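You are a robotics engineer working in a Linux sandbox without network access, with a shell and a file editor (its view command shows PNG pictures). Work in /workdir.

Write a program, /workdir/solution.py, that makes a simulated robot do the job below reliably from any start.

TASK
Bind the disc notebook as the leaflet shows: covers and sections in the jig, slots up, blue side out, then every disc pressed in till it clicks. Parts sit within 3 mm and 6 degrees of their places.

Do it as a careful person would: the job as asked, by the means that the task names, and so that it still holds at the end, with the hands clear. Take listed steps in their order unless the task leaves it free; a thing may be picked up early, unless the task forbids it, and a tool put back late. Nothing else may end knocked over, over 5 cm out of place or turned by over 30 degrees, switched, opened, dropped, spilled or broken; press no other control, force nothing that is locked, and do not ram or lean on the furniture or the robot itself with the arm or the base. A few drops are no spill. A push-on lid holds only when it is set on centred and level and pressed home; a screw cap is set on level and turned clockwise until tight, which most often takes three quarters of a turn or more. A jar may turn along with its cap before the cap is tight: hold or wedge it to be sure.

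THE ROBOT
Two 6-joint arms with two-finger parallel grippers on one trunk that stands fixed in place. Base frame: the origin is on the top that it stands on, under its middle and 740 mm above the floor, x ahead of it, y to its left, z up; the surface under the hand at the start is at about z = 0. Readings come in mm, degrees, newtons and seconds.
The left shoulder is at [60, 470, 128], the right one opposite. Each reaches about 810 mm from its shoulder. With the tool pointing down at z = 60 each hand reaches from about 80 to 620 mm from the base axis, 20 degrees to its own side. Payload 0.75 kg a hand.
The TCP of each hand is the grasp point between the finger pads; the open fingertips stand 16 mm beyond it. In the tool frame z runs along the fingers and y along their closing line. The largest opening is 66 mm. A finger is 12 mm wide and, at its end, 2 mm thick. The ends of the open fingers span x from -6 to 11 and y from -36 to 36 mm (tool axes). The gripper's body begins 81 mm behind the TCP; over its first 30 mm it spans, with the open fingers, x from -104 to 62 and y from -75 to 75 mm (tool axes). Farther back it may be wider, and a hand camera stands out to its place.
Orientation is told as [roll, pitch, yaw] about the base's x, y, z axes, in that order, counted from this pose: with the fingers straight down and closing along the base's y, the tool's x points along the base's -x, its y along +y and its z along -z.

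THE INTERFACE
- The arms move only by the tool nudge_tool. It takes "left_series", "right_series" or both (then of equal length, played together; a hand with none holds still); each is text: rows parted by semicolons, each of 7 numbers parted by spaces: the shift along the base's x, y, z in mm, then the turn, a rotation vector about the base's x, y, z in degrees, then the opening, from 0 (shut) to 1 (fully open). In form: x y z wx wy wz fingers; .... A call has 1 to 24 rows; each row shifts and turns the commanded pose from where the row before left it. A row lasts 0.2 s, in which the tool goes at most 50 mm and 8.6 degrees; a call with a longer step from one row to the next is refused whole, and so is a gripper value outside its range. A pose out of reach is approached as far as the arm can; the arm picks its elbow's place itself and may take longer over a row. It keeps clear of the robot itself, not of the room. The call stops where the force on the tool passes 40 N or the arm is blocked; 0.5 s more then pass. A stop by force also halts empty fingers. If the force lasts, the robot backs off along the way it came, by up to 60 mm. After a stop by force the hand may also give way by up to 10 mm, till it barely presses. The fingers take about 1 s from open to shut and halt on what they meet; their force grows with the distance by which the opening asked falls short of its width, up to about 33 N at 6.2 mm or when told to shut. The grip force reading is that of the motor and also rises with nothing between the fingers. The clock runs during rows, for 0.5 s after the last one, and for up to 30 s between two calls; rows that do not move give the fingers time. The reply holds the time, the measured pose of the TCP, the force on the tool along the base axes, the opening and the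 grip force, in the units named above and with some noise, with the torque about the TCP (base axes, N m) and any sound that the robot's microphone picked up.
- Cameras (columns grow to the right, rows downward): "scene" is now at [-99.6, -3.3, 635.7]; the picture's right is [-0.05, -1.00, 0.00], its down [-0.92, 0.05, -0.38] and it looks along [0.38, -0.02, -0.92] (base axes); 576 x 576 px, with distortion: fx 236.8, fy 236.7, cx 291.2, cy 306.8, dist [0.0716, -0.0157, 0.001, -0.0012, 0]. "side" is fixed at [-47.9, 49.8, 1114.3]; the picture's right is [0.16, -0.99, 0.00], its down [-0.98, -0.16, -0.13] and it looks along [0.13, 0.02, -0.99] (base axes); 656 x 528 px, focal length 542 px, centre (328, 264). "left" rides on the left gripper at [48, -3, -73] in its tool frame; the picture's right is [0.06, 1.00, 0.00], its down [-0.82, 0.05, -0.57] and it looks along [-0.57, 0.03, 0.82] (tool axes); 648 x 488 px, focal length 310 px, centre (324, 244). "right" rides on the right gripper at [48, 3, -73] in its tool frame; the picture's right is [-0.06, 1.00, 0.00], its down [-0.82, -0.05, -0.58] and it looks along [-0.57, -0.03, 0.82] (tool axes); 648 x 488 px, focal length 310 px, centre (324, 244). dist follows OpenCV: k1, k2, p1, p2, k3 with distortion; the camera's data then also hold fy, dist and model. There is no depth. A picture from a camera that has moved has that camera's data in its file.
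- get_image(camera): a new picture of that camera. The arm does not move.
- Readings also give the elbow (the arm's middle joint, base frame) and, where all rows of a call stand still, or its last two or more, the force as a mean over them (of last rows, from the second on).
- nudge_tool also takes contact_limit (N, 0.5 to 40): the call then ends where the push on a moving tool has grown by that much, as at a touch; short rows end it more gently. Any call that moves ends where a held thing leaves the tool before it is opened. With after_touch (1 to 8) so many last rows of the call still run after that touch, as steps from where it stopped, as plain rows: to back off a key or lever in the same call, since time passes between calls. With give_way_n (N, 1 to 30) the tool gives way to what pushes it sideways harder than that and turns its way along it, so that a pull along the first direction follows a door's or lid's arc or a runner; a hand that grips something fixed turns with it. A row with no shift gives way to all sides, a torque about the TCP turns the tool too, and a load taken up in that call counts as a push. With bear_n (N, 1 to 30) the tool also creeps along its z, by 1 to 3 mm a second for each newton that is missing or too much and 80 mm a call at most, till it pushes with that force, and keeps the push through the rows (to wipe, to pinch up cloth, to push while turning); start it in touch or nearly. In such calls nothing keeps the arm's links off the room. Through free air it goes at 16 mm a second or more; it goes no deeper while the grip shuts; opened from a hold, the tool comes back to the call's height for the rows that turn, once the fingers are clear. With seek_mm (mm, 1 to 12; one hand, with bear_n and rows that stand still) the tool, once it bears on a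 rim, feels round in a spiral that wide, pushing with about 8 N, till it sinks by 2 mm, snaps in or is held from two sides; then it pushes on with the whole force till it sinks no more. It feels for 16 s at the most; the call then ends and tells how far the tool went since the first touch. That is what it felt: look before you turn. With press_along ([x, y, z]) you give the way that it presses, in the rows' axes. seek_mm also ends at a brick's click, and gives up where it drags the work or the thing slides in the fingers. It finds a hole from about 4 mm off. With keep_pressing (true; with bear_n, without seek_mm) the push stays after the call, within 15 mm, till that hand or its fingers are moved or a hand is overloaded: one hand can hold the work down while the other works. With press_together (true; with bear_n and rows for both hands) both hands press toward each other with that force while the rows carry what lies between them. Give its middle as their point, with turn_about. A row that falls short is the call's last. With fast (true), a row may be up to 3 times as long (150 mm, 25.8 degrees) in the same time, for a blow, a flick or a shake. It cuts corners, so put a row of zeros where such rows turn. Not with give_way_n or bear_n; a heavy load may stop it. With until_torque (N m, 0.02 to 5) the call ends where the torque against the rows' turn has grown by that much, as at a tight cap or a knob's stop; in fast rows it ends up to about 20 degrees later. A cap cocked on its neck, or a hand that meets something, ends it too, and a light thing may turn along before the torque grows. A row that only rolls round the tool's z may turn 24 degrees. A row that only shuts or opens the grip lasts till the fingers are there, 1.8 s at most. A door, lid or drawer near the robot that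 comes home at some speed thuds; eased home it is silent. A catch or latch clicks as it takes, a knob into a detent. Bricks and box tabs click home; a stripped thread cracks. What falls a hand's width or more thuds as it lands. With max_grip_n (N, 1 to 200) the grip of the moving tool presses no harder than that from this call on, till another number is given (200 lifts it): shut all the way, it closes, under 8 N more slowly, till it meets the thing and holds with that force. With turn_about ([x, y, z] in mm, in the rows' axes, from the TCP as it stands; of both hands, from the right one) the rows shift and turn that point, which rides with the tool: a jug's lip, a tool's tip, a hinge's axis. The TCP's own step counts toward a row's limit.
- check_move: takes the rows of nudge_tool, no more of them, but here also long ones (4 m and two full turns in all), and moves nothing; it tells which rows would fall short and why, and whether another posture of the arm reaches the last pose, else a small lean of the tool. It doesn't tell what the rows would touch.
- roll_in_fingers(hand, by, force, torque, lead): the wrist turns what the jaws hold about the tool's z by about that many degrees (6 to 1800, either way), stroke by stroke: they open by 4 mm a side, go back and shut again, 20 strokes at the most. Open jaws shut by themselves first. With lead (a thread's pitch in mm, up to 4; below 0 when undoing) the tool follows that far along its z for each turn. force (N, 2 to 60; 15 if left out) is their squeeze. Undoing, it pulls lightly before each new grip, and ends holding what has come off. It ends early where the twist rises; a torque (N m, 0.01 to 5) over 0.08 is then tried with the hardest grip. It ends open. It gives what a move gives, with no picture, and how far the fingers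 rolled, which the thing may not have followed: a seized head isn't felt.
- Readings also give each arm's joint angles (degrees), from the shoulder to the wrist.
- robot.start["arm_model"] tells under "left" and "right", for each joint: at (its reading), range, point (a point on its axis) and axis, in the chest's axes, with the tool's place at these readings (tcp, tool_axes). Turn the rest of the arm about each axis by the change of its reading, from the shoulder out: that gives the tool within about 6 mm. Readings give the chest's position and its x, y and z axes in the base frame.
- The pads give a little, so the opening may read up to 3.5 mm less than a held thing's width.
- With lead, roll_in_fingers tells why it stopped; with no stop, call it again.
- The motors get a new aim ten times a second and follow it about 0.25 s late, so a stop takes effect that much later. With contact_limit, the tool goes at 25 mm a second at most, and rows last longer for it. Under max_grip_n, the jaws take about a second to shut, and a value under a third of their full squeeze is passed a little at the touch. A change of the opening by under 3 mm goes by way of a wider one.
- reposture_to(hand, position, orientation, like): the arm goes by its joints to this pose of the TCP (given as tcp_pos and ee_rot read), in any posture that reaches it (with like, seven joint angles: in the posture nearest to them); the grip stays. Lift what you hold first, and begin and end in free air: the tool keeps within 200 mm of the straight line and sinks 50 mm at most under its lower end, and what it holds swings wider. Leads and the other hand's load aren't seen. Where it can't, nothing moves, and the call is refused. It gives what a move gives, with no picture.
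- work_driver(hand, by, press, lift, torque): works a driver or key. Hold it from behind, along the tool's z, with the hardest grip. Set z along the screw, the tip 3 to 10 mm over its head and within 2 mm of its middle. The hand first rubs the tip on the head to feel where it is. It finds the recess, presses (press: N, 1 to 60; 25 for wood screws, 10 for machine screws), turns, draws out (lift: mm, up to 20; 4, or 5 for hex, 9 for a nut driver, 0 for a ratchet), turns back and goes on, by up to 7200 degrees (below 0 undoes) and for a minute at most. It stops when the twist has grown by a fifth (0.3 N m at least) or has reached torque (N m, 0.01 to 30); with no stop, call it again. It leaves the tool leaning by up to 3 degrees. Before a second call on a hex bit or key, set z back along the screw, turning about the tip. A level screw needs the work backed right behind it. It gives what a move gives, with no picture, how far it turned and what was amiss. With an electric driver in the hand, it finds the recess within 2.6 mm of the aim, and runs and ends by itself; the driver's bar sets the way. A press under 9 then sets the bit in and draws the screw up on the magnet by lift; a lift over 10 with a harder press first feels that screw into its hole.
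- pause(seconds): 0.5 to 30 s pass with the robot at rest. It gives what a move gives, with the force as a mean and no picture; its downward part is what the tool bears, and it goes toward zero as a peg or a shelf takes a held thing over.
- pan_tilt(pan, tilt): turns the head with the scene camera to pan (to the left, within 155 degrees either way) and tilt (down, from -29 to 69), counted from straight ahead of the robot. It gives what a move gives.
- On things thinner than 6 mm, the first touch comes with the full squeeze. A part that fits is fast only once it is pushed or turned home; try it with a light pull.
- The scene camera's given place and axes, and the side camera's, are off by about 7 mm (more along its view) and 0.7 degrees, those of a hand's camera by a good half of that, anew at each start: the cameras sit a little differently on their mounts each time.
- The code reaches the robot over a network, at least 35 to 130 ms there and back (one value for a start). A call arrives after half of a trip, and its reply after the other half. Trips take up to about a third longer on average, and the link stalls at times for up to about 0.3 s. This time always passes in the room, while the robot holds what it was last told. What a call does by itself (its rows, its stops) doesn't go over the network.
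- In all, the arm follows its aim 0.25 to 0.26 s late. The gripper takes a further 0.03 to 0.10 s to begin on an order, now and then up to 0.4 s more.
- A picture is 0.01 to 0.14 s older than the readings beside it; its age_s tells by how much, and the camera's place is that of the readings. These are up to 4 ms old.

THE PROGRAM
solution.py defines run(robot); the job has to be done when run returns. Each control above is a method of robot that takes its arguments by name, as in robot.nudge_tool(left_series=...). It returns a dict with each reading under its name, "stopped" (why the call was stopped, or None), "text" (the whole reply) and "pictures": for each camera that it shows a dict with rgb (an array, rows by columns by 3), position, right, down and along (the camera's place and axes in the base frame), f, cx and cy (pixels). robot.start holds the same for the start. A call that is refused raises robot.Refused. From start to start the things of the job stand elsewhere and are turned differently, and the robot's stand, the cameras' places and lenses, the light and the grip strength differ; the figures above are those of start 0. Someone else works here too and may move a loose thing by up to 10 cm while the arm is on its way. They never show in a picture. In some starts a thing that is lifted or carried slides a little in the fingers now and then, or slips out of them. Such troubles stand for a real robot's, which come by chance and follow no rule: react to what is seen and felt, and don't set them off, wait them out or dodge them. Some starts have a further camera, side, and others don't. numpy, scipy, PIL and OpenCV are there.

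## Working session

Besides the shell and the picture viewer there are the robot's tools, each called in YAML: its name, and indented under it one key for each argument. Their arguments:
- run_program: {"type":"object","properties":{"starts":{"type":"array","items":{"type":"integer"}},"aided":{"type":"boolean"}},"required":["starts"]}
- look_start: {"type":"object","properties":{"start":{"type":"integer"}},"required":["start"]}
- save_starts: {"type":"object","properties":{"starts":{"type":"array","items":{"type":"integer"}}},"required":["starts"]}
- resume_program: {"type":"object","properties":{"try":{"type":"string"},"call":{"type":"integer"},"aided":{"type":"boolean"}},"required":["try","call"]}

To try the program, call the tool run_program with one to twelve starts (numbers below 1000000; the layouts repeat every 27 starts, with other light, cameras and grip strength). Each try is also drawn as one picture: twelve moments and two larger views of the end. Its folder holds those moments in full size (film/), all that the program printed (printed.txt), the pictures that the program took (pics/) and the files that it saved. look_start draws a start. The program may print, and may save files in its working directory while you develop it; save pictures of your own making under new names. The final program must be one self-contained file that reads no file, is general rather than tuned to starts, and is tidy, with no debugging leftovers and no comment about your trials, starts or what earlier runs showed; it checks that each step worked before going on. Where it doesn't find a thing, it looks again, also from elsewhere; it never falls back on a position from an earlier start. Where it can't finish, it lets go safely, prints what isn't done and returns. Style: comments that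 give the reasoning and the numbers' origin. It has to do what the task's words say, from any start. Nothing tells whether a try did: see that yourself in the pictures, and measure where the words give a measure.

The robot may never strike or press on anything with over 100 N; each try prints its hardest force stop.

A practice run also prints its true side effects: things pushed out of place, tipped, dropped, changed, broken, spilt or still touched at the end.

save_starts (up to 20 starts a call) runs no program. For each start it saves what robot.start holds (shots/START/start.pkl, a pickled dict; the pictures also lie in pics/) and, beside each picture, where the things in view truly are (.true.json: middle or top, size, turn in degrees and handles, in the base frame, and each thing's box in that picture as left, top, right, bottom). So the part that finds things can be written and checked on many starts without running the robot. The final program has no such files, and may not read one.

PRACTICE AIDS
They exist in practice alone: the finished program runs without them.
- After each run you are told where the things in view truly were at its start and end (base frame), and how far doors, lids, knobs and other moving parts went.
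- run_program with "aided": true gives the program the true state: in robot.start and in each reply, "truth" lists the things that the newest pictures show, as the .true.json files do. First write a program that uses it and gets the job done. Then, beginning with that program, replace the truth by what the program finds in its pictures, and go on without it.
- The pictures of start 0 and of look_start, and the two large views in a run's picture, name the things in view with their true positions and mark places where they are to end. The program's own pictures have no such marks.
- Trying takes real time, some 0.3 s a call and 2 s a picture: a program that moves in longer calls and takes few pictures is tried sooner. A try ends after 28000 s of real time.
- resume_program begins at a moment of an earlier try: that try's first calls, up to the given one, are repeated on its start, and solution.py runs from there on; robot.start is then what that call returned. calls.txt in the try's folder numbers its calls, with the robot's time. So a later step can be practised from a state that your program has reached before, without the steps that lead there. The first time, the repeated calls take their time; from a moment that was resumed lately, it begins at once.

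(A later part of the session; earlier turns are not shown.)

```bash
cd /workdir; cat src/b_things.py src/c_scene.py
```

```text
# -------------------------------------------------------------------- things
# Sizes are measured on the parts themselves. The jig's frame lies on the table under its middle:
# x along the slot, y across it, z up.

PLATE = (125.0, 45.0, 10.0)         # half length, half width and top of the jig's base plate
SLOT = (89.8, 12.6, 53.0)           # half length, half width and top of the slot's straight part
MOUTH = (94.7, 17.5, 65.5)          # the same where the lead-ins end, at the jig's top
WALL = (101.6, 24.5)                # half length and half width over the walls
SCREWS = np.array([(a * 114.2, b * 31.9, 11.6) for a in (1, -1) for b in (1, -1)])
SCREW_RADIUS = 4.0
FLOOR = 12.0                        # the slot's floor

SHEET_HALF, SHEET_HEIGHT = 89.0, 100.0
NOTCHES = 25.0 * np.arange(-3, 4)   # the seven slots along a sheet's top edge
# The leaflet's steps 2 to 6, from the back of the notebook to its front, with their thickness.
SHEETS = {'black': 2.0, 'yellow': 6.0, 'white': 6.0, 'pink': 6.0, 'blue': 2.0}
TOP = FLOOR + SHEET_HEIGHT          # the sheets' top edges, in the jig and in the rack alike
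RACK_PITCH = 45.0                   # the spacing of the rack's bays

DISC_RADIUS, DISC_THICKNESS = 18.0, 5.0
DISC_HEIGHT, SEAT = 32.0, TOP + 7   # a disc's middle in the stand, and at the bottom of a notch
# The stand's pockets: a row of four and a row of three, with the discs' axes along the rows.
POCKETS = np.array([(x, -35.0, DISC_HEIGHT) for x in (-60, -20, 20, 60)]
                   + [(x, 35.0, DISC_HEIGHT) for x in (-40, 0, 40)])
STAND = (85.0, 62.0, 22.0)          # half length, half width and top of the stand


def jig_shape():
    (px, py, pz), (sx, sy, sz), (mx, my, top), (wx, wy) = PLATE, SLOT, MOUTH, WALL
    edges, solids = [], [box((-px, px), (-py, py), (0, pz))]
    for a in (1, -1):
        solids.append(solid([(a * x, y, z) for y in (wy, -wy)
                             for x, z in ((sx, pz), (wx, pz), (wx, top), (mx, top), (sx, sz))]))
        solids.append(solid([(x, a * y, z) for x in (sx, -sx)
                             for y, z in ((sy, pz), (wy, pz), (wy, top), (my, top), (sy, sz))]))
        edges += [[(a * x, -y, z), (a * x, y, z)]
                  for x, y, z in (PLATE, (wx, wy, top), (mx, wy, top), (wx, wy, pz), (sx, wy, sz))]
        edges += [[(-x, a * y, z), (x, a * y, z)] for x, y, z in (PLATE, (sx, wy, top), (sx, my, top), (wx, wy, pz))]
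        for b in (1, -1):
            corners = [(wx, wy, pz), (wx, wy, top), (mx, wy, top), (sx, wy, sz), (sx, wy, top), (sx, my, top),
                       SLOT, (sx, sy, sz - 20)]
            edges += path(np.array(corners) * (a, b, 1))
    for screw in SCREWS:
        edges += path(screw + ring(SCREW_RADIUS, 8))
    return Shape(edges, solids)


def finger_shape():
    """The outline of the open fingers, in the tool frame: tip, far edge and near edge."""
    edges = []
    for s in (-1, 1):
        edges += [[(7.75, s * 33, TIP), (-2.3, s * 33, TIP)], [(-2.3, s * 33, TIP), (-9.5, s * 33, TIP - 45)],
                  [(7.75, s * 34, TIP), (13.5, s * 39.3, TIP - 22)]]
    return Shape(edges, spacing=1.0)


def sheets_shape(places):
    """Parallel sheets (colour: its y), from the middle of their slotted edges: x along these, z up."""
    edges, solids = [], []
    stops = np.r_[-SHEET_HALF, NOTCHES, SHEET_HALF]
    for colour, middle in places.items():
        faces = middle - SHEETS[colour] / 2, middle + SHEETS[colour] / 2
        solids.append(box((-SHEET_HALF, SHEET_HALF), faces, (-SHEET_HEIGHT, 0)))
        for y in faces:
            edges += [[(a + 1, y, 0), (b - 1, y, 0)] for a, b in zip(stops, stops[1:])]
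            edges += path([(-SHEET_HALF, y, -3), (-SHEET_HALF, y, -SHEET_HEIGHT), (SHEET_HALF, y, -SHEET_HEIGHT),
                           (SHEET_HALF, y, -3)])
    return Shape(edges, solids, spacing=3.0)


class DiscShape(Shape):
    """A disc about its x axis. Its rim is rounded, so only its silhouette has firm edges."""

    def __init__(self):
        circle, half = np.roll(ring(DISC_RADIUS - 0.3, 24), 1, axis=1), np.array([DISC_THICKNESS / 2 - 0.2, 0, 0])
        super().__init__(path(circle + half) + path(circle - half), [solid(np.r_[circle + half, circle - half])])
        rim = np.repeat(circle[:-1], 2, axis=0) + np.tile([0.4 * half, -0.4 * half], (24, 1))
        self.points = np.r_[self.points, rim]
        self.directions = np.r_[self.directions, np.tile([1.0, 0, 0], (len(rim), 1))]

    def outline(self, view, T, others=()):
        seen, pixels, normals = super().outline(view, T, others)
        hull = cv2.convexHull(view.project(carry(T, self.points)).astype(np.float32))
        on = np.array([cv2.pointPolygonTest(hull, tuple(map(float, p)), True) < 0.3 for p in pixels], bool)
        return seen[on], pixels[on], normals[on]


JIG = jig_shape()
DISC = DiscShape()
DISC_CROWN = lattice([0], (-8, -4, 0, 4, 8), (11, 14))           # points within a disc, clear of the stand
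SHEET = {colour: sheets_shape({colour: 0}) for colour in SHEETS}
TABS = lattice(np.r_[-84, NOTCHES[1:] - 12.5, 84], [0], [0])      # a sheet's top edge between its notches
RACK_BODY = box((-70, 70), (-115, 115), (0, 42))
STAND_BODY = box((-STAND[0], STAND[0]), (-STAND[1], STAND[1]), (0, STAND[2] + 2))
FINGERS = finger_shape()
# A finger's extent along the tool's x, and outward from its pad, at its tip and at its root.
FINGER_SECTIONS = [((-2.3, 7.75), (0, 1.5), TIP), ((-25, 29), (0, 21), TIP - 80)]
GRIPPER_BODY = box((-104, 75), (-75, 75), (-220, -70))


# ------------------------------------------------------------ finding things

def colour_maps(view):
    """For each colour of the job, how well each pixel has it, from 0 to 1.

    Hue and saturation are taken after scaling the channels so that the table's wood, the commonest
    warm colour around the robot's foot, has its usual tint; that removes the camera's colour cast.
    """
    rgb = cv2.GaussianBlur(view.rgb.astype(np.float32), (0, 0), 0.6) + 1
    pixels = view.project(lattice(np.arange(0, 400, 8), np.arange(-400, 401, 8), [0]))
    some = at_pixels(rgb, pixels[view.shows(pixels)])
    green, blue = some[:, 1] / some[:, 0], some[:, 2] / some[:, 0]
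    woody = (green > 0.62) & (green < 0.95) & (blue > 0.35) & (blue < green - 0.12) & (some[:, 0] > 60)
    wood = np.median(some[woody], 0) if woody.sum() > 50 else np.array([160.0, 128, 88])
    rgb *= (np.array([1.0, 0.80, 0.55]) / wood).astype(np.float32)
    hue, saturation, value = cv2.split(cv2.cvtColor(rgb, cv2.COLOR_RGB2HSV))

    def rising(x, low, high):
        return np.clip((x - low) / (high - low), 0, 1)

    def near(middle, width):
        return rising(np.abs((hue - middle + 180) % 360 - 180), width + 6, width)

    lit = rising(value, 0.15, 0.3)
    return {
        'red': near(5, 11) * rising(saturation, 0.5, 0.65) * lit,
        'pink': near(335, 18) * rising(saturation, 0.15, 0.3) * lit,
        'yellow': near(54, 9) * rising(saturation, 0.38, 0.5) * lit,
        'blue': near(215, 22) * rising(saturation, 0.35, 0.5) * lit,
        'white': rising(saturation, 0.22, 0.14) * rising(value, 0.75, 1.0),
        'black': rising(value + 0.5 * saturation, 0.8, 0.55),
        'wood': near(33, 9) * rising(saturation, 0.25, 0.35) * rising(saturation, 0.8, 0.7) * rising(value, 0.2, 0.4),
        'steel': rising(saturation, 0.3, 0.18) * rising(value, 0.3, 0.45),
        'dark': rising(value, 0.6, 0.15),
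    }


def spread_out(grid, points):
    """Model points at each (x, y, yaw) of the grid: an array of grid by points by 3."""
    c, s = np.cos(np.radians(grid[:, 2:])), np.sin(np.radians(grid[:, 2:]))
    x, y, z = np.asarray(points, float).T
    return np.stack([grid[:, :1] + c * x - s * y, grid[:, 1:2] + s * x + c * y, np.tile(z, (len(grid), 1))], -1)


def search(score, xs, ys, yaws, keep=1):
    """The best distinct (x, y, yaw) on a grid, each refined, as (score, place) from the best down."""
    grid = np.stack(np.meshgrid(xs, ys, yaws, indexing='ij'), -1).reshape(-1, 3).astype(float)
    scores = np.concatenate([score(grid[k:k + 4000]) for k in range(0, len(grid), 4000)])
    steps = np.array([axis[1] - axis[0] if len(axis) > 1 else 0 for axis in (xs, ys, yaws)], float)
    nearby = lattice(*[(0, -1, 1, -2, 2)] * 3) * steps
    found = []
    for _ in range(keep):
        place = grid[np.argmax(scores)]
        scores[np.linalg.norm(grid[:, :2] - place[:2], axis=1) < 15] = -np.inf
        for size in (0.5, 0.25, 0.1):
            trial = place + nearby * size
            results = score(trial)
            place = trial[np.argmax(results)]
        found.append((float(results.max()), place))
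    return sorted(found, key=lambda item: -item[0])


def around(T, shift, angle):
    """Axes for a search within `shift` mm and `angle` degrees of a pose."""
    steps = np.arange(-shift, shift + 1, 4 if shift < 50 else 6)
    return T[0, 3] + steps, T[1, 3] + steps, yaw_of(T) + np.arange(-angle, angle + 1, 2 if shift < 50 else 4)


def colour_score(view, groups):
    """Score function from (map, model points, weight) groups: the weighted means of the maps there."""
    def score(grid):
        total = 0
        for image, points, weight in groups:
            pixels = view.project(spread_out(grid, points))
            shown = view.shows(pixels, 0)
            # Points out of sight count as nothing only once most of them are.
            total = total + weight * (at_pixels(image, pixels) * shown).sum(1) / np.maximum(shown.sum(1), 0.6 * len(points))
        return total
    return score


def edge_evidence(view, shape, T):
    """Mean contrast across the shape's edges, each point capped so that no single edge decides."""
    seen, pixels, normals = shape.outline(view, T)
    if len(seen) < 0.25 * len(shape.points):
        return 0.0
    return float(np.mean(np.minimum(find_edges(view, pixels, normals, 1)[1], 0.8)))


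def jig_score(view, maps, rise=0.0):
    """Score function for the jig: a dark slot within a wooden rim, and four bright screws."""
    along, up = np.linspace(-80, 80, 9), (0, 0, rise)
    dark = cv2.GaussianBlur(maps['dark'], (0, 0), 1.0)
    rim = np.r_[lattice(along, (-21, 21), [MOUTH[2]]), lattice((-99, 99), (-15, 0, 15), [MOUTH[2]])] + up
    plate = lattice((-115, 115), (-20, 0, 20), [PLATE[2]]) + up
    size = view.focal[0] / view.T[2, 3]     # pixels per mm, roughly
    spots = cv2.GaussianBlur(maps['steel'], (0, 0), 3 * size) - cv2.GaussianBlur(maps['steel'], (0, 0), 8 * size)
    return colour_score(view, [(dark, lattice(along, [0], [45]) + up, 1.5), (dark, rim, -1.5),
                               (maps['wood'], rim, 0.7), (maps['wood'], plate, 0.3), (spots, SCREWS + up, 3.0)])


def jig_candidates(view):
    """Poses of the jig in a wide view, likeliest first."""
    score = jig_score(view, colour_maps(view))
    found = []
    for fit, (x, y, yaw) in search(score, np.arange(50, 420, 7), np.arange(-250, 251, 10), np.arange(0, 180, 6), 6):
        # The slot's dark part shifts with the light, so the edges get several starts across it.
        for across in (-8, 0, 8):
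            T = upright(x, y, 0, yaw) @ pose((0, across, 0))
            T = track([view], JIG, T, (30, 30, 4, 0.5, 0.5, 10), (4, 3, 2, 1.5)).T
            found.append((edge_evidence(view, JIG, T) + 0.2 * fit, T))
    distinct = []
    for _, T in sorted(found, key=lambda item: -item[0]):
        if all(np.linalg.norm(T[:2, 3] - other[:2, 3]) > 40 for other in distinct):
            distinct.append(T)
    return distinct


def find_stand(view, pockets, near=None, red=None):
    """The disc stand, by the red discs in the given pockets. Returns its pose and the score (0 to 1)."""
    red = colour_maps(view)['red'] if red is None else red
    size = view.focal[0] / view.T[2, 3]     # pixels per mm, roughly
    red = cv2.GaussianBlur(cv2.dilate(red, np.ones((2, 2))), (0, 0), 2.5 * size)
    centres = POCKETS[list(pockets)]
    on = (centres[:, None] + [(0, -10, 10), (0, 0, 14), (0, 10, 10), (0, 0, 4)]).reshape(-1, 3)
    off = (POCKETS[:, None] + [(-20, 0, 8), (20, 0, 8)]).reshape(-1, 3)
    score = colour_score(view, [(red, on, 1.0), (red, off, -0.7)])
    if near is None:
        axes = np.arange(-40, 420, 8), np.arange(-440, 441, 8), np.arange(0, 360, 6)
        # Only places near something red are worth the full search.
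        coarse = score

        def score(grid):
            result = np.full(len(grid), -1.0)
            first = view.project(spread_out(grid, on[1:2]))[:, 0]
            worth = at_pixels(red, first) > 0.15
            result[worth] = coarse(grid[worth])
            return result
    else:
        axes = around(*near)
    fit, (x, y, yaw) = search(score, *axes, keep=3)[0]
    return upright(x, y, 0, yaw), fit


def find_rack(view, colours, bays=None, near=None):
    """The rack, by the coloured top edges of the sheets in it.

    Its frame has x along the sheets and y across the bays. Without `bays` (colour: bay number, -2
    to 2) every order of the colours is tried. Returns its pose, the bays and the score (0 to 1).
    """
    maps = colour_maps(view)
    # Black and white are common in the room as well, so they say less.
    weights = np.array([0.4 if colour in ('black', 'white') else 1.0 for colour in colours])
    stack = np.dstack([cv2.GaussianBlur(maps[colour], (0, 0), 0.8) for colour in colours]) * weights / weights.sum()
    along = np.linspace(-80, 80, 6)
    on = lattice(along, [0], (TOP - 2, TOP - 12))
    off = np.r_[lattice(along, [0], [TOP + 12]), lattice((-98, 98), [0], (TOP - 2, TOP - 12))]
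    points = np.concatenate([np.r_[on, off] + (0, RACK_PITCH * bay, 0) for bay in range(-2, 3)])
    signs = np.r_[np.full(len(on), 1 / len(on)), np.full(len(off), -0.8 / len(off))]
    orders = np.array([[bays[colour] + 2 for colour in colours]] if bays
                      else list(itertools.permutations(range(5), len(colours))))

    def by_order(grid):
        pixels = view.project(spread_out(grid, points))
        values = at_pixels(stack, pixels) * view.shows(pixels, 0)[..., None]
        fits = np.einsum('gbpc,p->gbc', values.reshape(len(grid), 5, len(signs), -1), signs)
        return fits[:, orders, np.arange(len(colours))].sum(-1)

    if near is None:
        axes = np.arange(0, 400, 8), np.arange(-400, 401, 12), np.arange(0, 360 if bays else 180, 5)
        coloured = stack[..., weights == 1].sum(-1)
        coloured = cv2.dilate(coloured, np.ones((7, 7))) > 0.5 / weights.sum()
        middles = lattice([0], RACK_PITCH * np.arange(-2, 3), [TOP - 5])

        def score(grid):
            # Only places with a strong colour in some bay are worth the full test.
            worth = at_pixels(coloured, view.project(spread_out(grid, middles))).sum(1) >= min(2, len(colours))
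            result = np.full(len(grid), -1.0)
            result[worth] = by_order(grid[worth]).max(1) if worth.any() else 0
            return result
    else:
        axes = around(*near)

        def score(grid):
            return by_order(grid).max(1)
    fit, place = search(score, *axes, keep=4)[0]
    order = orders[np.argmax(by_order(place[None])[0])] - 2
    return upright(place[0], place[1], 0, place[2]), dict(zip(colours, order.tolist())), fit


def colour_at(views, colour, points, hidden_by=()):
    """How well the model points that the views show have a colour, from 0 to 1."""
    values = [[]]
    for view in views:
        pixels = view.project(points)
        seen = view.shows(pixels) & ~blocked(points, view.T[:3, 3], hidden_by)
        values.append(at_pixels(colour_maps(view)[colour], pixels[seen]))
    values = np.concatenate(values)
    return float(values.mean()) if len(values) else 0.0


def find_pack(view, jig, front, last, discs=()):
    """The middle of the white section's top edge, as x and y in the jig's frame, and a score.

    Across the slot it lies between a step to pink and a step to yellow; along it, the notches are
    dark lines. Only steps count, since the discs tint and shade the sheets. `last` is where it
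    was, and `discs` are the poses of the discs that hide parts of it.
    """
    red, green, blue = cv2.split(2 * np.log(view.soft + 2))
    pink, yellow, light = np.clip(red - green, -0.2, 0.6), np.clip(green - blue, -0.2, 0.8), view.soft.max(2)
    lines = np.clip((cv2.GaussianBlur(light, (0, 0), 5) - cv2.GaussianBlur(light, (0, 0), 1.2)) / 2, -1, 1)
    solids = [solid for T in discs for solid in placed(T, DISC.solids)]

    def in_sight(xs):
        points = carry(jig, lattice(xs, [last[1]], [TOP])[:, None] + lattice((-2, 2), (-5, 0, 5), [0])).reshape(-1, 3)
        seen = view.shows(view.project(points)) & ~blocked(points, view.T[:3, 3], solids)
        return xs[seen.reshape(len(xs), -1).all(1)]

    def mean(image, xs, ys, shifts):
        if len(xs) == 0:
            return np.zeros(len(shifts))
        return between_pixels(image, view.project(carry(jig, lattice(xs, ys, [TOP]) + shifts[:, None]))).mean(1)

    tabs, notches = in_sight((TABS[:, :1] + np.arange(-4, 5, 2)).ravel()), in_sight(NOTCHES)
    ys, step = lattice([last[0]], np.arange(-12, 12.01, 0.1), [0]), np.array([0.5, 1.2, 2.0])
    across = sum(mean(image, tabs, side * (3 + step), ys) - mean(image, tabs, side * (3 - step), ys)
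                 for image, side in ((pink, front), (yellow, -front)))
    xs = lattice(np.arange(-4, 4.01, 0.1), [ys[np.argmax(across), 1]], [-1])
    along = mean(lines, notches, np.arange(-7, 8, 2), xs) - 0.01 * (xs[:, 0] - last[0]) ** 2
    return xs[np.argmax(along), :2], float(across.max())


def held_disc(view, tool, last):
    """The middle of the disc between the pads in the tool frame, or None. `last` is where it was.

    The hand's camera lies in the disc's plane, so it sees a red bar whose two ends are tangents.
    """
    eye = carry(inverse(tool), view.T[:3, 3]) * (1, 0, 1)
    pads = np.array([PAD_X, 0, TIP - 2]) - eye
    angles = np.arctan2(pads[0], pads[2]) + np.radians(np.arange(-25, 25.01, 0.05))
    rays = np.column_stack([np.sin(angles), 0 * angles, np.cos(angles)])
    # A strip of the picture along the bar, 12 rows and 5 columns to the millimetre.
    across = np.arange(-3, 3.01, 0.2)
    points = eye + np.linalg.norm(pads) * rays[:, None] + lattice([0], across, [0])
    strip = between_pixels(view.soft, view.project(carry(tool, points)))
    # The disc's lit end has 0.6 by this measure and its shaded end 0.3; pink has up to 0.25 and wood 0.1.
    redness = np.log(strip[..., 0] + 1) - np.log(strip[..., 1:].max(2) + 1)
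    redness = np.maximum(redness - np.interp(np.arange(len(rays)), (400, 600), (0.1, 0.25))[:, None], 0)
    # The rim mirrors what is behind it, and that has edges of its own. So each end is matched by its
    # whole outline: flat over 2 mm and then chamfered, with the redder side inward.
    slope = np.minimum(np.linalg.norm(np.roll(strip, 3, 0) - np.roll(strip, -3, 0), axis=2), 2.0)
    fall = np.clip(np.roll(redness, 4, 0) - np.roll(redness, -4, 0), -0.3, 0.3)
    columns = np.arange(4, len(across) - 4)
    chamfer = np.round(12 * np.maximum(np.abs(across[columns]) - 1, 0)).astype(int)
    centres = lattice(PAD_X + np.arange(-14, 14, 0.2), [0], np.arange(TIP - 14, TIP + 16, 0.2))
    sight = centres - eye
    middle, half = np.arctan2(sight[:, 0], sight[:, 2]), np.arcsin(DISC_RADIUS / np.linalg.norm(sight, axis=1))
    # The red between the ends counts, and what is not red counts against; a long slide is unlikely.
    red = np.cumsum(np.clip((redness[:, np.abs(across) < 1.5].mean(1) - 0.08) / 0.08, -1, 1))
    score = -0.4 * np.log(1 + ((centres - last) ** 2).sum(1) / 4)
    filled = 0
    for way in (-1, 1):
        rows = np.clip(np.arange(len(rays))[:, None] - way * chamfer, 0, len(rays) - 1)
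        match = np.max([(slope + 8 * way * fall)[rows, columns + shift].mean(1) for shift in range(-4, 5)], 0)
        score += np.interp(middle + way * half, angles, match)
        filled += way * np.interp(middle + way * half, angles, red)
    best = np.argmax(score + filled / 100)
    return centres[best] if filled[best] > 100 else None
```

```bash
cd /workdir; cat src/d_calib.py src/e_job.py src/f_sheets.py
```

```text
# --------------------------------------------------------------- calibration

def fit_mount(pictures, mount):
    """The hand camera's pose in the tool frame, from the outline of the open fingers.

    The fingers are dark and stand still in the picture, so the brightest value of each pixel over
    several pictures shows them on a clean, light ground.
    """
    view = View({**pictures[0], 'rgb': np.max([p['rgb'] for p in pictures], 0)}, mount)
    light = cv2.GaussianBlur(np.minimum(view.soft.max(2), 11), (0, 0), 1.5)
    _, pixels, normals = FINGERS.outline(view, np.eye(4))
    # Each normal is turned to point away from its own finger's axis.
    axis = view.project(FINGERS.points * [0, 1, 1] + [PAD_X, 0, -3])
    outward = normals * np.sign(((pixels - axis) * normals).sum(1, keepdims=True))
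    shifts = lattice(*[np.arange(-15, 15.1, 1.5)] * 3)
    pixels = view.project(FINGERS.points + shifts[:, None])
    contrast = (at_pixels(light, pixels + 4 * outward) - at_pixels(light, pixels - 4 * outward)).mean(1)
    T = pose(shifts[np.argmax(contrast)])
    fit = track([view], FINGERS, T, (6, 6, 6, 0.3, 0.3, 0.3), (5, 3, 2, 2))
    return inverse(fit.T) @ mount, fit.share


def best_track(views, shape, starts, spread, kicks, enough, reaches=(8, 6, 4, 3, 2, 2), others=(), tries=60):
    """Track from several first guesses, then from kicks off the best one until the share is `enough`.

    Parallel edges a few millimetres apart trap a single fit; a kick of that size frees it.
    """
    best = max((track(views, shape, T, spread, reaches, others) for T in starts), key=lambda fit: fit.share)
    for kick in np.random.default_rng(0).normal(size=(tries, 6)):
        if best.share >= enough:
            break
        fit = track(views, shape, best.T @ twist(kick * kicks), spread, reaches, others)
        best = max(best, fit, key=lambda fit: fit.share)
    return best


def lock_on_jig(view, guess):
    """The jig's pose in a near view whose camera may be off by centimetres and degrees."""
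    maps, steps = colour_maps(view), np.arange(-48, 49, 4)
    starts = [upright(x, y, rise, yaw) for rise in (-16, 0, 16)
              for _, (x, y, yaw) in search(jig_score(view, maps, rise), guess[0, 3] + steps, guess[1, 3] + steps,
                                           yaw_of(guess) + np.arange(-10, 11, 2), 2)]
    fit = best_track([view], JIG, starts, (20, 20, 20, 5, 5, 5), (6, 5, 8, 2.5, 2.5, 0.7), 0.8, tries=120)
    return track([view], JIG, fit.T, (20, 20, 20, 5, 5, 5), (3, 2, 2))


def adjust(arms, sightings, jig):
    """Fit the arms' joint zeros, their cameras' aim and the jig's place to sightings of the jig.

    A sighting is (side, joint readings, the jig's pose in the camera, its covariance). The jig
    stands level on the table. Returns its pose and each sighting's misfit, in standard deviations.
    """
    tips = pose((0, 0, TIP))
    # Beside the picture's own doubt, the arm's flex differs a little from pose to pose.
    flex = np.diag([0.4, 0.4, 0.4, 0.15, 0.15, 0.15]) ** 2
    whiteners = [np.linalg.cholesky(np.linalg.inv(4 * s[3] + flex)).T for s in sightings]
    # Joint zeros may be off by degrees; the camera is tied to the fingertips by their outline.
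    doubt = np.r_[np.full(6, 2.0), np.full(3, 0.3), np.full(3, 0.5)]

    def unpack(x):
        own = dict(zip(arms, x[3:].reshape(-1, 12)))
        mounts = {side: tips @ twist(own[side][6:]) @ inverse(tips) @ arms[side].fitted_mount for side in arms}
        return upright(x[0], x[1], 0, x[2]), own, mounts

    def misfits(x):
        T, own, mounts = unpack(x)
        return np.array([W @ gap(np.eye(4), inverse(T) @ arms[side].chain(q + own[side][:6])[0] @ mounts[side] @ seen)
                         for W, (side, q, seen, _) in zip(whiteners, sightings)])

    first = np.r_[jig[:2, 3], yaw_of(jig), np.concatenate([np.r_[a.zeros, np.zeros(6)] for a in arms.values()])]
    x = least_squares(lambda x: np.r_[misfits(x).ravel(), (x[3:].reshape(-1, 12) / doubt).ravel(),
                                      (x[:3] - first[:3]) / (15, 15, 2)], first, loss='soft_l1', f_scale=2).x
    jig, own, mounts = unpack(x)
    for side, arm in arms.items():
        arm.zeros, arm.mount = own[side][:6], mounts[side]
    return jig, np.sqrt(np.mean(misfits(x) ** 2, 1))


# ------------------------------------------------------------------- the job

TRAVEL = 235.0      # TCP height for long moves: over the sheets, and the hand's body over the leaflet (265 mm)
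CARRY = TOP + 22    # a carried sheet's lower edge
GRIP_DEPTH = 25.0   # how far the fingertips reach down a sheet: well past its notches, 11 mm deep
ROOMY = 168.0       # from this far off the base's axis the hand fits over a disc with little or no tilt
# The lean keeps the wrist within reach when a sheet is held high over the jig.
SHEET_GRIP = tips_at((0, 0, -GRIP_DEPTH), (-1, 0), 18)


def disc_grip(lean=0.0):
    """The fingertips go 2 mm past a disc's middle, and so stay 5 mm above the sheets."""
    return tips_at((0, 0, -2), (0, 1), lean)


class Bench:
    """The two arms and what is known of the things on the table.

    The jig's frame is turned so that its x points to the rack's end of it, and the rack's x points
    the same way.
    """

    def __init__(self, robot):
        self.link = Link(robot)
        self.arms = {side: Arm(self.link, side) for side in ('left', 'right')}
        self.sightings = []
        self.jig = self.rack = self.stand = self.bays = self.sheet_side = self.disc_side = None
        self.front = None                       # the side of the jig (+1 or -1 along y) that blue will face
        self.watch = np.eye(4)                  # corrects the watching hand's camera to the jig
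        self.stacked = []
        self.pockets = list(range(len(POCKETS)))
        self.bound = []
        self.slid = np.zeros(3)                 # how far the hand has slid the stand
        self.pack = np.zeros(2)                 # the white section's top edge in the jig's frame, as last seen

    @property
    def sheet_arm(self):
        return self.arms[self.sheet_side]

    @property
    def disc_arm(self):
        return self.arms[self.disc_side]

    @property
    def outward(self):
        """The jig's side (+1 or -1 along y) that is away from the robot."""
        return np.sign(self.jig[0, 1])

    def at_jig(self, position, ahead, lean=0.0):
        """A tool pose given in the jig's frame."""
        return self.jig @ tool_pose(position, ahead, lean)

    def park(self, arm):
        """Straight up, then out to the arm's own side, where it hides nothing from the head."""
        now = arm.pose()
        own = 1 if arm.side == 'left' else -1
        arm.move(raised(now, max(TRAVEL - 15 - now[2, 3], 0)), tool_pose((260, own * 440, TRAVEL + 30), (1, 0)), step=45)

    def head_views(self):
        """The head's view straight ahead and, for as long as the caller goes on, to the sides."""
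        for pan, tilt in ((0, 68), (30, 68), (-30, 68), (0, 55), (60, 68), (-60, 68)):
            if np.abs(np.subtract(self.link.now['head pan, tilt'], (pan, tilt))).max() > 2:
                self.link.call('pan_tilt', pan=pan, tilt=tilt)
            yield View(self.link.picture('scene'))

    def survey(self):
        """Find the jig, the rack and the stand, and share out the work between the arms."""
        start = self.link.now['pictures']
        for arm in self.arms.values():
            arm.anchor()
            self.park(arm)
        for view in self.head_views():
            if self.jig is None:
                jig = jig_candidates(view)[0]
                self.jig = upright(*jig[:2, 3], 0, yaw_of(jig)) if edge_evidence(view, JIG, jig) > 0.47 else None
            if self.rack is None:
                rack, self.bays, fit = find_rack(view, list(SHEETS))
                self.rack = rack if fit > 0.4 else None
            if self.stand is None:
                stand, fit = find_stand(view, range(len(POCKETS)))
                self.stand = stand if fit > 0.7 else None
            if not any(T is None for T in (self.jig, self.rack, self.stand)):
                break
        else:
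            raise Unfinished('the jig, the sheets and the discs were not all found')
        self.sheet_side, self.disc_side = ('left', 'right')[::1 if self.rack[1, 3] > self.stand[1, 3] else -1]
        if carry(inverse(self.jig), self.rack[:3, 3])[0] < 0:
            self.jig = self.jig @ upright(0, 0, 0, 180)
        if self.rack[:3, 0] @ self.jig[:3, 0] < 0:
            self.rack = self.rack @ upright(0, 0, 0, 180)
            self.bays = {colour: -bay for colour, bay in self.bays.items()}
        return start

    def sight_jig(self, arm, goal):
        """Look at the jig from a pose, and keep the sighting if its edges fit."""
        arm.move(goal)
        view = arm.look()
        fit = lock_on_jig(view, self.jig)
        note('sight', fit.share)
        if fit.share > 0.68:
            self.sightings.append((arm.side, arm.joints(), inverse(view.T) @ fit.T, fit.covariance))

    def calibrate(self, arm, end, first_picture):
        """Look at the jig from several poses over the arm's own end of it (+1 or -1 along x)."""
        pictures = [first_picture, self.link.picture(arm.side)]
        arm.move(self.at_jig((end * 150, 0, TRAVEL + 15), (-end, 0)), step=45)
        pictures.append(self.link.picture(arm.side))
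        arm.move(self.at_jig((end * 90, 0, 220), (-end, 0)))
        pictures.append(self.link.picture(arm.side))
        arm.fitted_mount, share = fit_mount(pictures, arm.mount)
        arm.mount = arm.fitted_mount
        note('mount', share)
        outward = self.outward
        # Place along and across the jig, height, swing to the side and lean: like the poses of the work.
        looks = [self.at_jig((end * along, outward * across, z), (-end, outward * sideways), lean)
                 for along, across, z, sideways, lean in
                 ((90, 0, 220, 0, 0), (110, 30, 190, -0.25, 10), (70, 0, 175, 0.25, -8), (140, 15, 190, 0, 24),
                  (60, 20, 185, -0.1, 0), (85, 0, 175, 0.1, 5))]
        if arm is self.disc_arm:
            looks += [self.at_jig((end * along, outward * across, z), (0, outward))
                      for along, across, z in ((40, 0, 200), (-40, 10, 180), (0, 25, 170))]
        for rise in (0, 12, 24):
            for goal in looks:
                self.sight_jig(arm, raised(goal, rise))
            while self.sightings:
                self.jig, misfit = adjust(self.arms, self.sightings, self.jig)
                note('jig', self.jig[:2, 3], yaw_of(self.jig), misfit, arm.zeros, gap(arm.fitted_mount, arm.mount))
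                if misfit.max() < 2.5:
                    break
                del self.sightings[np.argmax(misfit)]
            if sum(side == arm.side for side, *_ in self.sightings) >= len(looks) - 1:
                arm.move(self.at_jig((end * 200, outward * 15, 230), (-end, 0)))
                return
        raise Unfinished(f'the {arm.side} hand did not get a clear sight of the jig')

    # ---------------------------------------------------------------- sheets

    def in_rack(self):
        return [colour for colour in SHEETS if colour not in self.stacked]

    def bay(self, colour):
        return self.rack @ pose((0, RACK_PITCH * self.bays[colour], TOP))

    def sight_sheet(self, colour):
        """Look at a sheet in the rack from both sides. Returns its pose, or None if it is not there."""
        arm, left, views, starts = self.sheet_arm, self.in_rack(), [], [raised(self.rack, TOP)]
        for side in (18, -18):
            arm.move(self.bay(colour) @ tool_pose((60, side, 83), (-1, 0)))
            views.append(arm.look())
            starts.append(raised(find_rack(views[-1], left, self.bays, (self.rack, 24, 8))[0], TOP))
        # The sheets as a whole give the rack's place; one may then lean by 2 degrees in its bay.
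        whole = best_track(views, sheets_shape({c: RACK_PITCH * self.bays[c] for c in left}), starts,
                           (6, 6, 0.4, 0.3, 0.3, 3), (3, 3, 0, 0, 0, 1), 0.8, tries=10,
                           others=placed(self.rack, [RACK_BODY]))
        note('rack', whole.T[:3, 3], yaw_of(whole.T), whole.share)
        if whole.share < 0.45:
            return None
        self.rack = upright(*whole.T[:2, 3], 0, yaw_of(whole.T))
        others = placed(self.rack, [RACK_BODY]) + [solid for c in left if c != colour
                                                   for solid in placed(self.bay(c), SHEET[c].solids)]
        fit = best_track(views, SHEET[colour], [self.bay(colour)], (3, 3, 0.15, 2, 0.3, 0.7), (2, 2, 0, 1, 0, 0.3),
                         0.85, others=others, tries=12)
        match = colour_at(views, colour, carry(fit.T, TABS))
        note(colour, gap(np.eye(4), inverse(self.bay(colour)) @ fit.T), fit.share, match)
        if fit.share < 0.55 or match < 0.3:
            return None
        if self.front is None:
            cover = self.bay('blue')
            side = np.sign(carry(inverse(cover), views[0].T[:3, 3])[1])
            face = carry(cover, lattice(np.arange(-80, 81, 10), [1.5 * side], (-15, -25, -35)))
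            between = [solid for c in left for solid in placed(self.bay(c), SHEET[c].solids)]
            self.front = side if colour_at(views[:1], 'blue', face, between) > 0.4 else -side
            note('front', self.front, colour_at(views[:1], 'blue', face, between))
        return upright(*fit.T[:2, 3], TOP, yaw_of(fit.T))

    def seek_rack(self):
        """Find the rack again, from the head, after someone has moved it."""
        self.park(self.sheet_arm)
        for view in self.head_views():
            rack, _, fit = find_rack(view, self.in_rack(), self.bays, (self.rack, 120, 40))
            note('seek rack', rack[:2, 3], yaw_of(rack), fit)
            if fit > 0.35:
                self.rack = rack
                break
        self.sheet_arm.move(self.rack @ tool_pose((60, 0, TRAVEL), (-1, 0)), step=45)

    def find_sheet(self, colour):
        self.sheet_arm.opening = FULL_OPENING
        for _ in range(4):
            sheet = self.sight_sheet(colour)
            if sheet is not None:
                return sheet
            self.seek_rack()
        raise Unfinished(f'the {colour} sheet was not found')

    def hover_over_sheet(self, colour):
        """Bring the open fingers just above a sheet in the rack. Returns the pose in which to grip it."""
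        arm = self.sheet_arm
        for _ in range(4):
            sheet = self.find_sheet(colour)
            arm.opening = 36            # passes between the neighbours, 45 mm to either side
            arm.move(raised(sheet, GRIP_DEPTH + 42) @ SHEET_GRIP)
            arm.settle(raised(sheet, GRIP_DEPTH + 14) @ SHEET_GRIP, 1.0)
            view = arm.look()
            fit = track([view], SHEET[colour], sheet, (1, 2, 1, 2, 0.5, 0.7), others=placed(self.rack, [RACK_BODY]))
            note('last look', gap(sheet, fit.T), fit.share, colour_at([view], colour, carry(fit.T, TABS)))
            if fit.share > 0.4 and colour_at([view], colour, carry(fit.T, TABS)) > 0.3:
                return sheet @ SHEET_GRIP
            arm.move(raised(sheet, 90) @ SHEET_GRIP)
        raise Unfinished(f'the {colour} sheet was not where it had been seen')

    def take_sheet(self, colour):
        arm = self.sheet_arm
        for _ in range(3):
            grip = self.hover_over_sheet(colour)
            if arm.lower(grip, step=10) and arm.take(SHEETS[colour]):
                note('taken', gap(grip, arm.pose()), arm.held_width)
                arm.move(raised(grip, 45), raised(grip, CARRY - FLOOR), step=25)
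                return
            note('missed', arm.reading('opening'))
            arm.grip(36)
            arm.move(raised(grip, 90))
        raise Unfinished(f'the {colour} sheet could not be gripped')

    def take_post(self):
        """Put the disc hand where its camera sees the jig's front, and tie that camera to the jig."""
        arm, side = self.disc_arm, self.front
        arm.move(self.at_jig((-200, 150 * side, 230), (4, -3 * side), 10),
                 self.at_jig((-200, 150 * side, 115), (4, -3 * side), 27))
        fit = best_track([arm.look()], JIG, [self.jig], (5, 5, 5, 1.5, 1.5, 1.5), (3, 3, 3, 0.5, 0.5, 0.5), 0.72,
                         tries=20)
        note('post', gap(self.jig, fit.T), fit.share)
        self.watch = self.jig @ inverse(fit.T) if fit.share > 0.55 else np.eye(4)

    def watch_sheet(self, colour, starts, spread, kicks):
        """Track a sheet at the jig in a new picture from the watching hand."""
        view = self.disc_arm.look()
        view.T = self.watch @ view.T
        return best_track([view], SHEET[colour], starts, spread, kicks, 0.85, tries=25,
                          others=self.sheet_arm.solids()[:2] + placed(self.jig, JIG.solids))

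    def sheet_grip(self, colour, grip):
        """The tool's pose on the held sheet as it is now: it can slide and turn between the pads."""
        expected = self.sheet_arm.pose() @ inverse(grip)
        starts = [expected @ twist((0, 0, -slide, 0, tilt, 0)) for slide in (0, 7, 14, 21) for tilt in (0, -6, 6)]
        fit = self.watch_sheet(colour, starts, (10, 0.8, 10, 0.8, 10, 0.8), (5, 0, 5, 0, 5, 0))
        change = gap(np.eye(4), inverse(expected) @ fit.T)
        note('in hand', change, fit.share)
        return inverse(twist(change * (1, 0, 1, 0, 1, 0))) @ grip if fit.share > 0.6 else grip

    def in_slot(self, y, z, lean=0.0):
        """A sheet's pose with its lower edge at y (toward the front) and z, leaning back by `lean`."""
        return self.jig @ pose((0, self.front * y, z), turn((self.front * lean, 0, 0))) @ pose((0, 0, SHEET_HEIGHT))

    def insert_sheet(self, colour):
        """Carry the held sheet to the jig and set it in front of the others."""
        arm, thickness, grip = self.sheet_arm, SHEETS[colour], SHEET_GRIP
        behind = sum(SHEETS[c] for c in self.stacked)
        tight, room = behind + thickness / 2 - SLOT[1], 2 * SLOT[1] - behind - thickness
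        if behind:
            # It is let go where the rear fingertip is still above the sheets behind it.
            y, lean, drop = tight + min(0.7 * room, 6.5), 0.7, GRIP_DEPTH + 1
        else:
            # The first cover is too thin to stand, so it is left leaning on the rear wall.
            y, lean, drop = tight + 4.5, 3.5, 2
        # Across first and then along the slot, which keeps well away from the robot's post.
        along = max(carry(inverse(self.jig), arm.pose()[:3, 3])[0], 150)
        above = self.in_slot(tight + 9, CARRY)
        arm.move(above @ pose((along, 0, 0)) @ grip, above @ grip, step=25)
        for _ in range(3):
            grip = self.sheet_grip(colour, grip)
            arm.settle(self.in_slot(tight + 9, TOP + 8) @ grip, 1.0)
            if arm.lower(self.in_slot(tight + 8, TOP - 14) @ grip, 9):
                arm.move(self.in_slot(y + 1, MOUTH[2] + 16) @ grip, step=12)
                grip = self.sheet_grip(colour, grip)
                arm.settle(self.in_slot(y, MOUTH[2] + 7) @ grip)
                depth = carry(grip, (PAD_X, 0, TIP))[2] + GRIP_DEPTH if behind else 0
                arm.lower(self.in_slot(y, FLOOR + drop - depth, lean) @ grip)
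                low = carry(arm.pose() @ inverse(grip), (0, 0, -SHEET_HEIGHT))[2]
                note('lowered', gap(arm.planned(), arm.pose()), arm.reading('contact_force'), low)
                if low < SLOT[2] - 5:
                    arm.grip(thickness + 7)
                    arm.move(raised(arm.planned(), GRIP_DEPTH + 22), step=10)
                    self.stacked.append(colour)
                    return
            note('held up')
            arm.move(raised(arm.planned(), CARRY - carry(arm.planned() @ inverse(grip), (0, 0, -SHEET_HEIGHT))[2]),
                     above @ grip, step=15)
        raise Unfinished(f'the {colour} sheet would not go into the jig')

    def square_up(self, y):
        """Pinch the sheets in the jig together, which stands them upright with their middle at y."""
        arm = self.sheet_arm
        pinch = self.in_slot(y, FLOOR) @ SHEET_GRIP
        arm.opening = FULL_OPENING
        arm.move(raised(pinch, 50))
        arm.lower(raised(pinch, 8), 9)
        arm.settle(pinch, 0.5)
        arm.grip(0)
        note('pinch', arm.reading('opening'), gap(pinch, arm.pose()))
        arm.grip(sum(SHEETS[c] for c in self.stacked) + 24)
        arm.move(raised(pinch, 55), step=12)

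    def press_sheet(self, top):
        """Push down a sheet that has stuck, with the shut fingertips across its top edge. Returns the height felt."""
        arm = self.sheet_arm
        x, y, _ = carry(inverse(self.jig) @ top, (12.5, 0, 0))
        press = self.jig @ tips_at((x, y, TOP), (0, self.outward))
        height = top[2, 3] - TOP + 15
        arm.opening = 0
        arm.move(raised(arm.planned(), height), raised(press, height + 10))
        arm.settle(raised(press, height))
        arm.push(raised(press, -16), step=4)        # about 12 N
        felt = carry(arm.pose(), (PAD_X, 0, TIP))[2]
        note('felt', felt)
        arm.move(raised(press, 45), step=12)
        return felt

    def seat_sheet(self, colour):
        """Square up the pack, and see that its newest sheet is down and leaves the way in free."""
        pack = sum(SHEETS[c] for c in self.stacked)
        middle = 0.0 if len(self.stacked) == len(SHEETS) else pack / 2 - SLOT[1] + 0.8
        y = middle + (pack - SHEETS[colour]) / 2
        felt_down = False
        for _ in range(5):
            if len(self.stacked) > 1:
                self.square_up(middle)
            starts = [self.in_slot(y + dy, FLOOR + dz, lean) for dy, lean in ((0, 0), (3, 6), (0, -5))
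                      for dz in (0, 8, 18)]
            fit = self.watch_sheet(colour, starts, (0.7, 3, 5, 3, 1, 0.5), (0, 2, 4, 2, 0, 0))
            x, top_y, top_z = carry(inverse(self.jig), fit.T[:3, 3])
            note('seated', x, self.front * top_y - y, top_z, fit.share)
            tr(self, 'cover', 0); tr(self, 'section', 0)
            # The camera gives the height to about 3 mm; where it is in doubt, the touch decides.
            if fit.share > 0.5 and top_z > TOP + (8 if felt_down else 3.5):
                felt_down = self.press_sheet(fit.T) < TOP + 3
            elif fit.share > 0.5 and (self.front * top_y < y + 5 or colour == 'blue'):
                return
            elif len(self.stacked) == 1:
                self.square_up(middle - 2)
        raise Unfinished(f'the {colour} sheet does not stand in its place')

    def centre_pack(self):
        """Stand the white section over the slot's middle, since the discs take their places from it."""
        arm, aim = self.sheet_arm, 0.0
        for attempt in range(4):
            arm.opening = FULL_OPENING
            arm.move(self.at_jig((85, 0, 190), (-1, 0)))
            (_, y), fit = find_pack(arm.look(), self.jig, self.front, self.pack)
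            y *= self.front
            note('pack', y, fit)
            if fit > 0.4 and abs(y) < 1.3 + 0.3 * attempt:
                return
            aim = np.clip(aim - 0.3 * y, -2.5, 2.5)
            self.square_up(aim)

    def stack_sheets(self):
        for colour in self.in_rack():
            if self.front is None:
                self.find_sheet(colour)
                self.take_post()
            self.take_sheet(colour)
            self.insert_sheet(colour)
            self.seat_sheet(colour)
            checkpoint(self, colour)
        self.centre_pack()
        checkpoint(self, 'centred')
```

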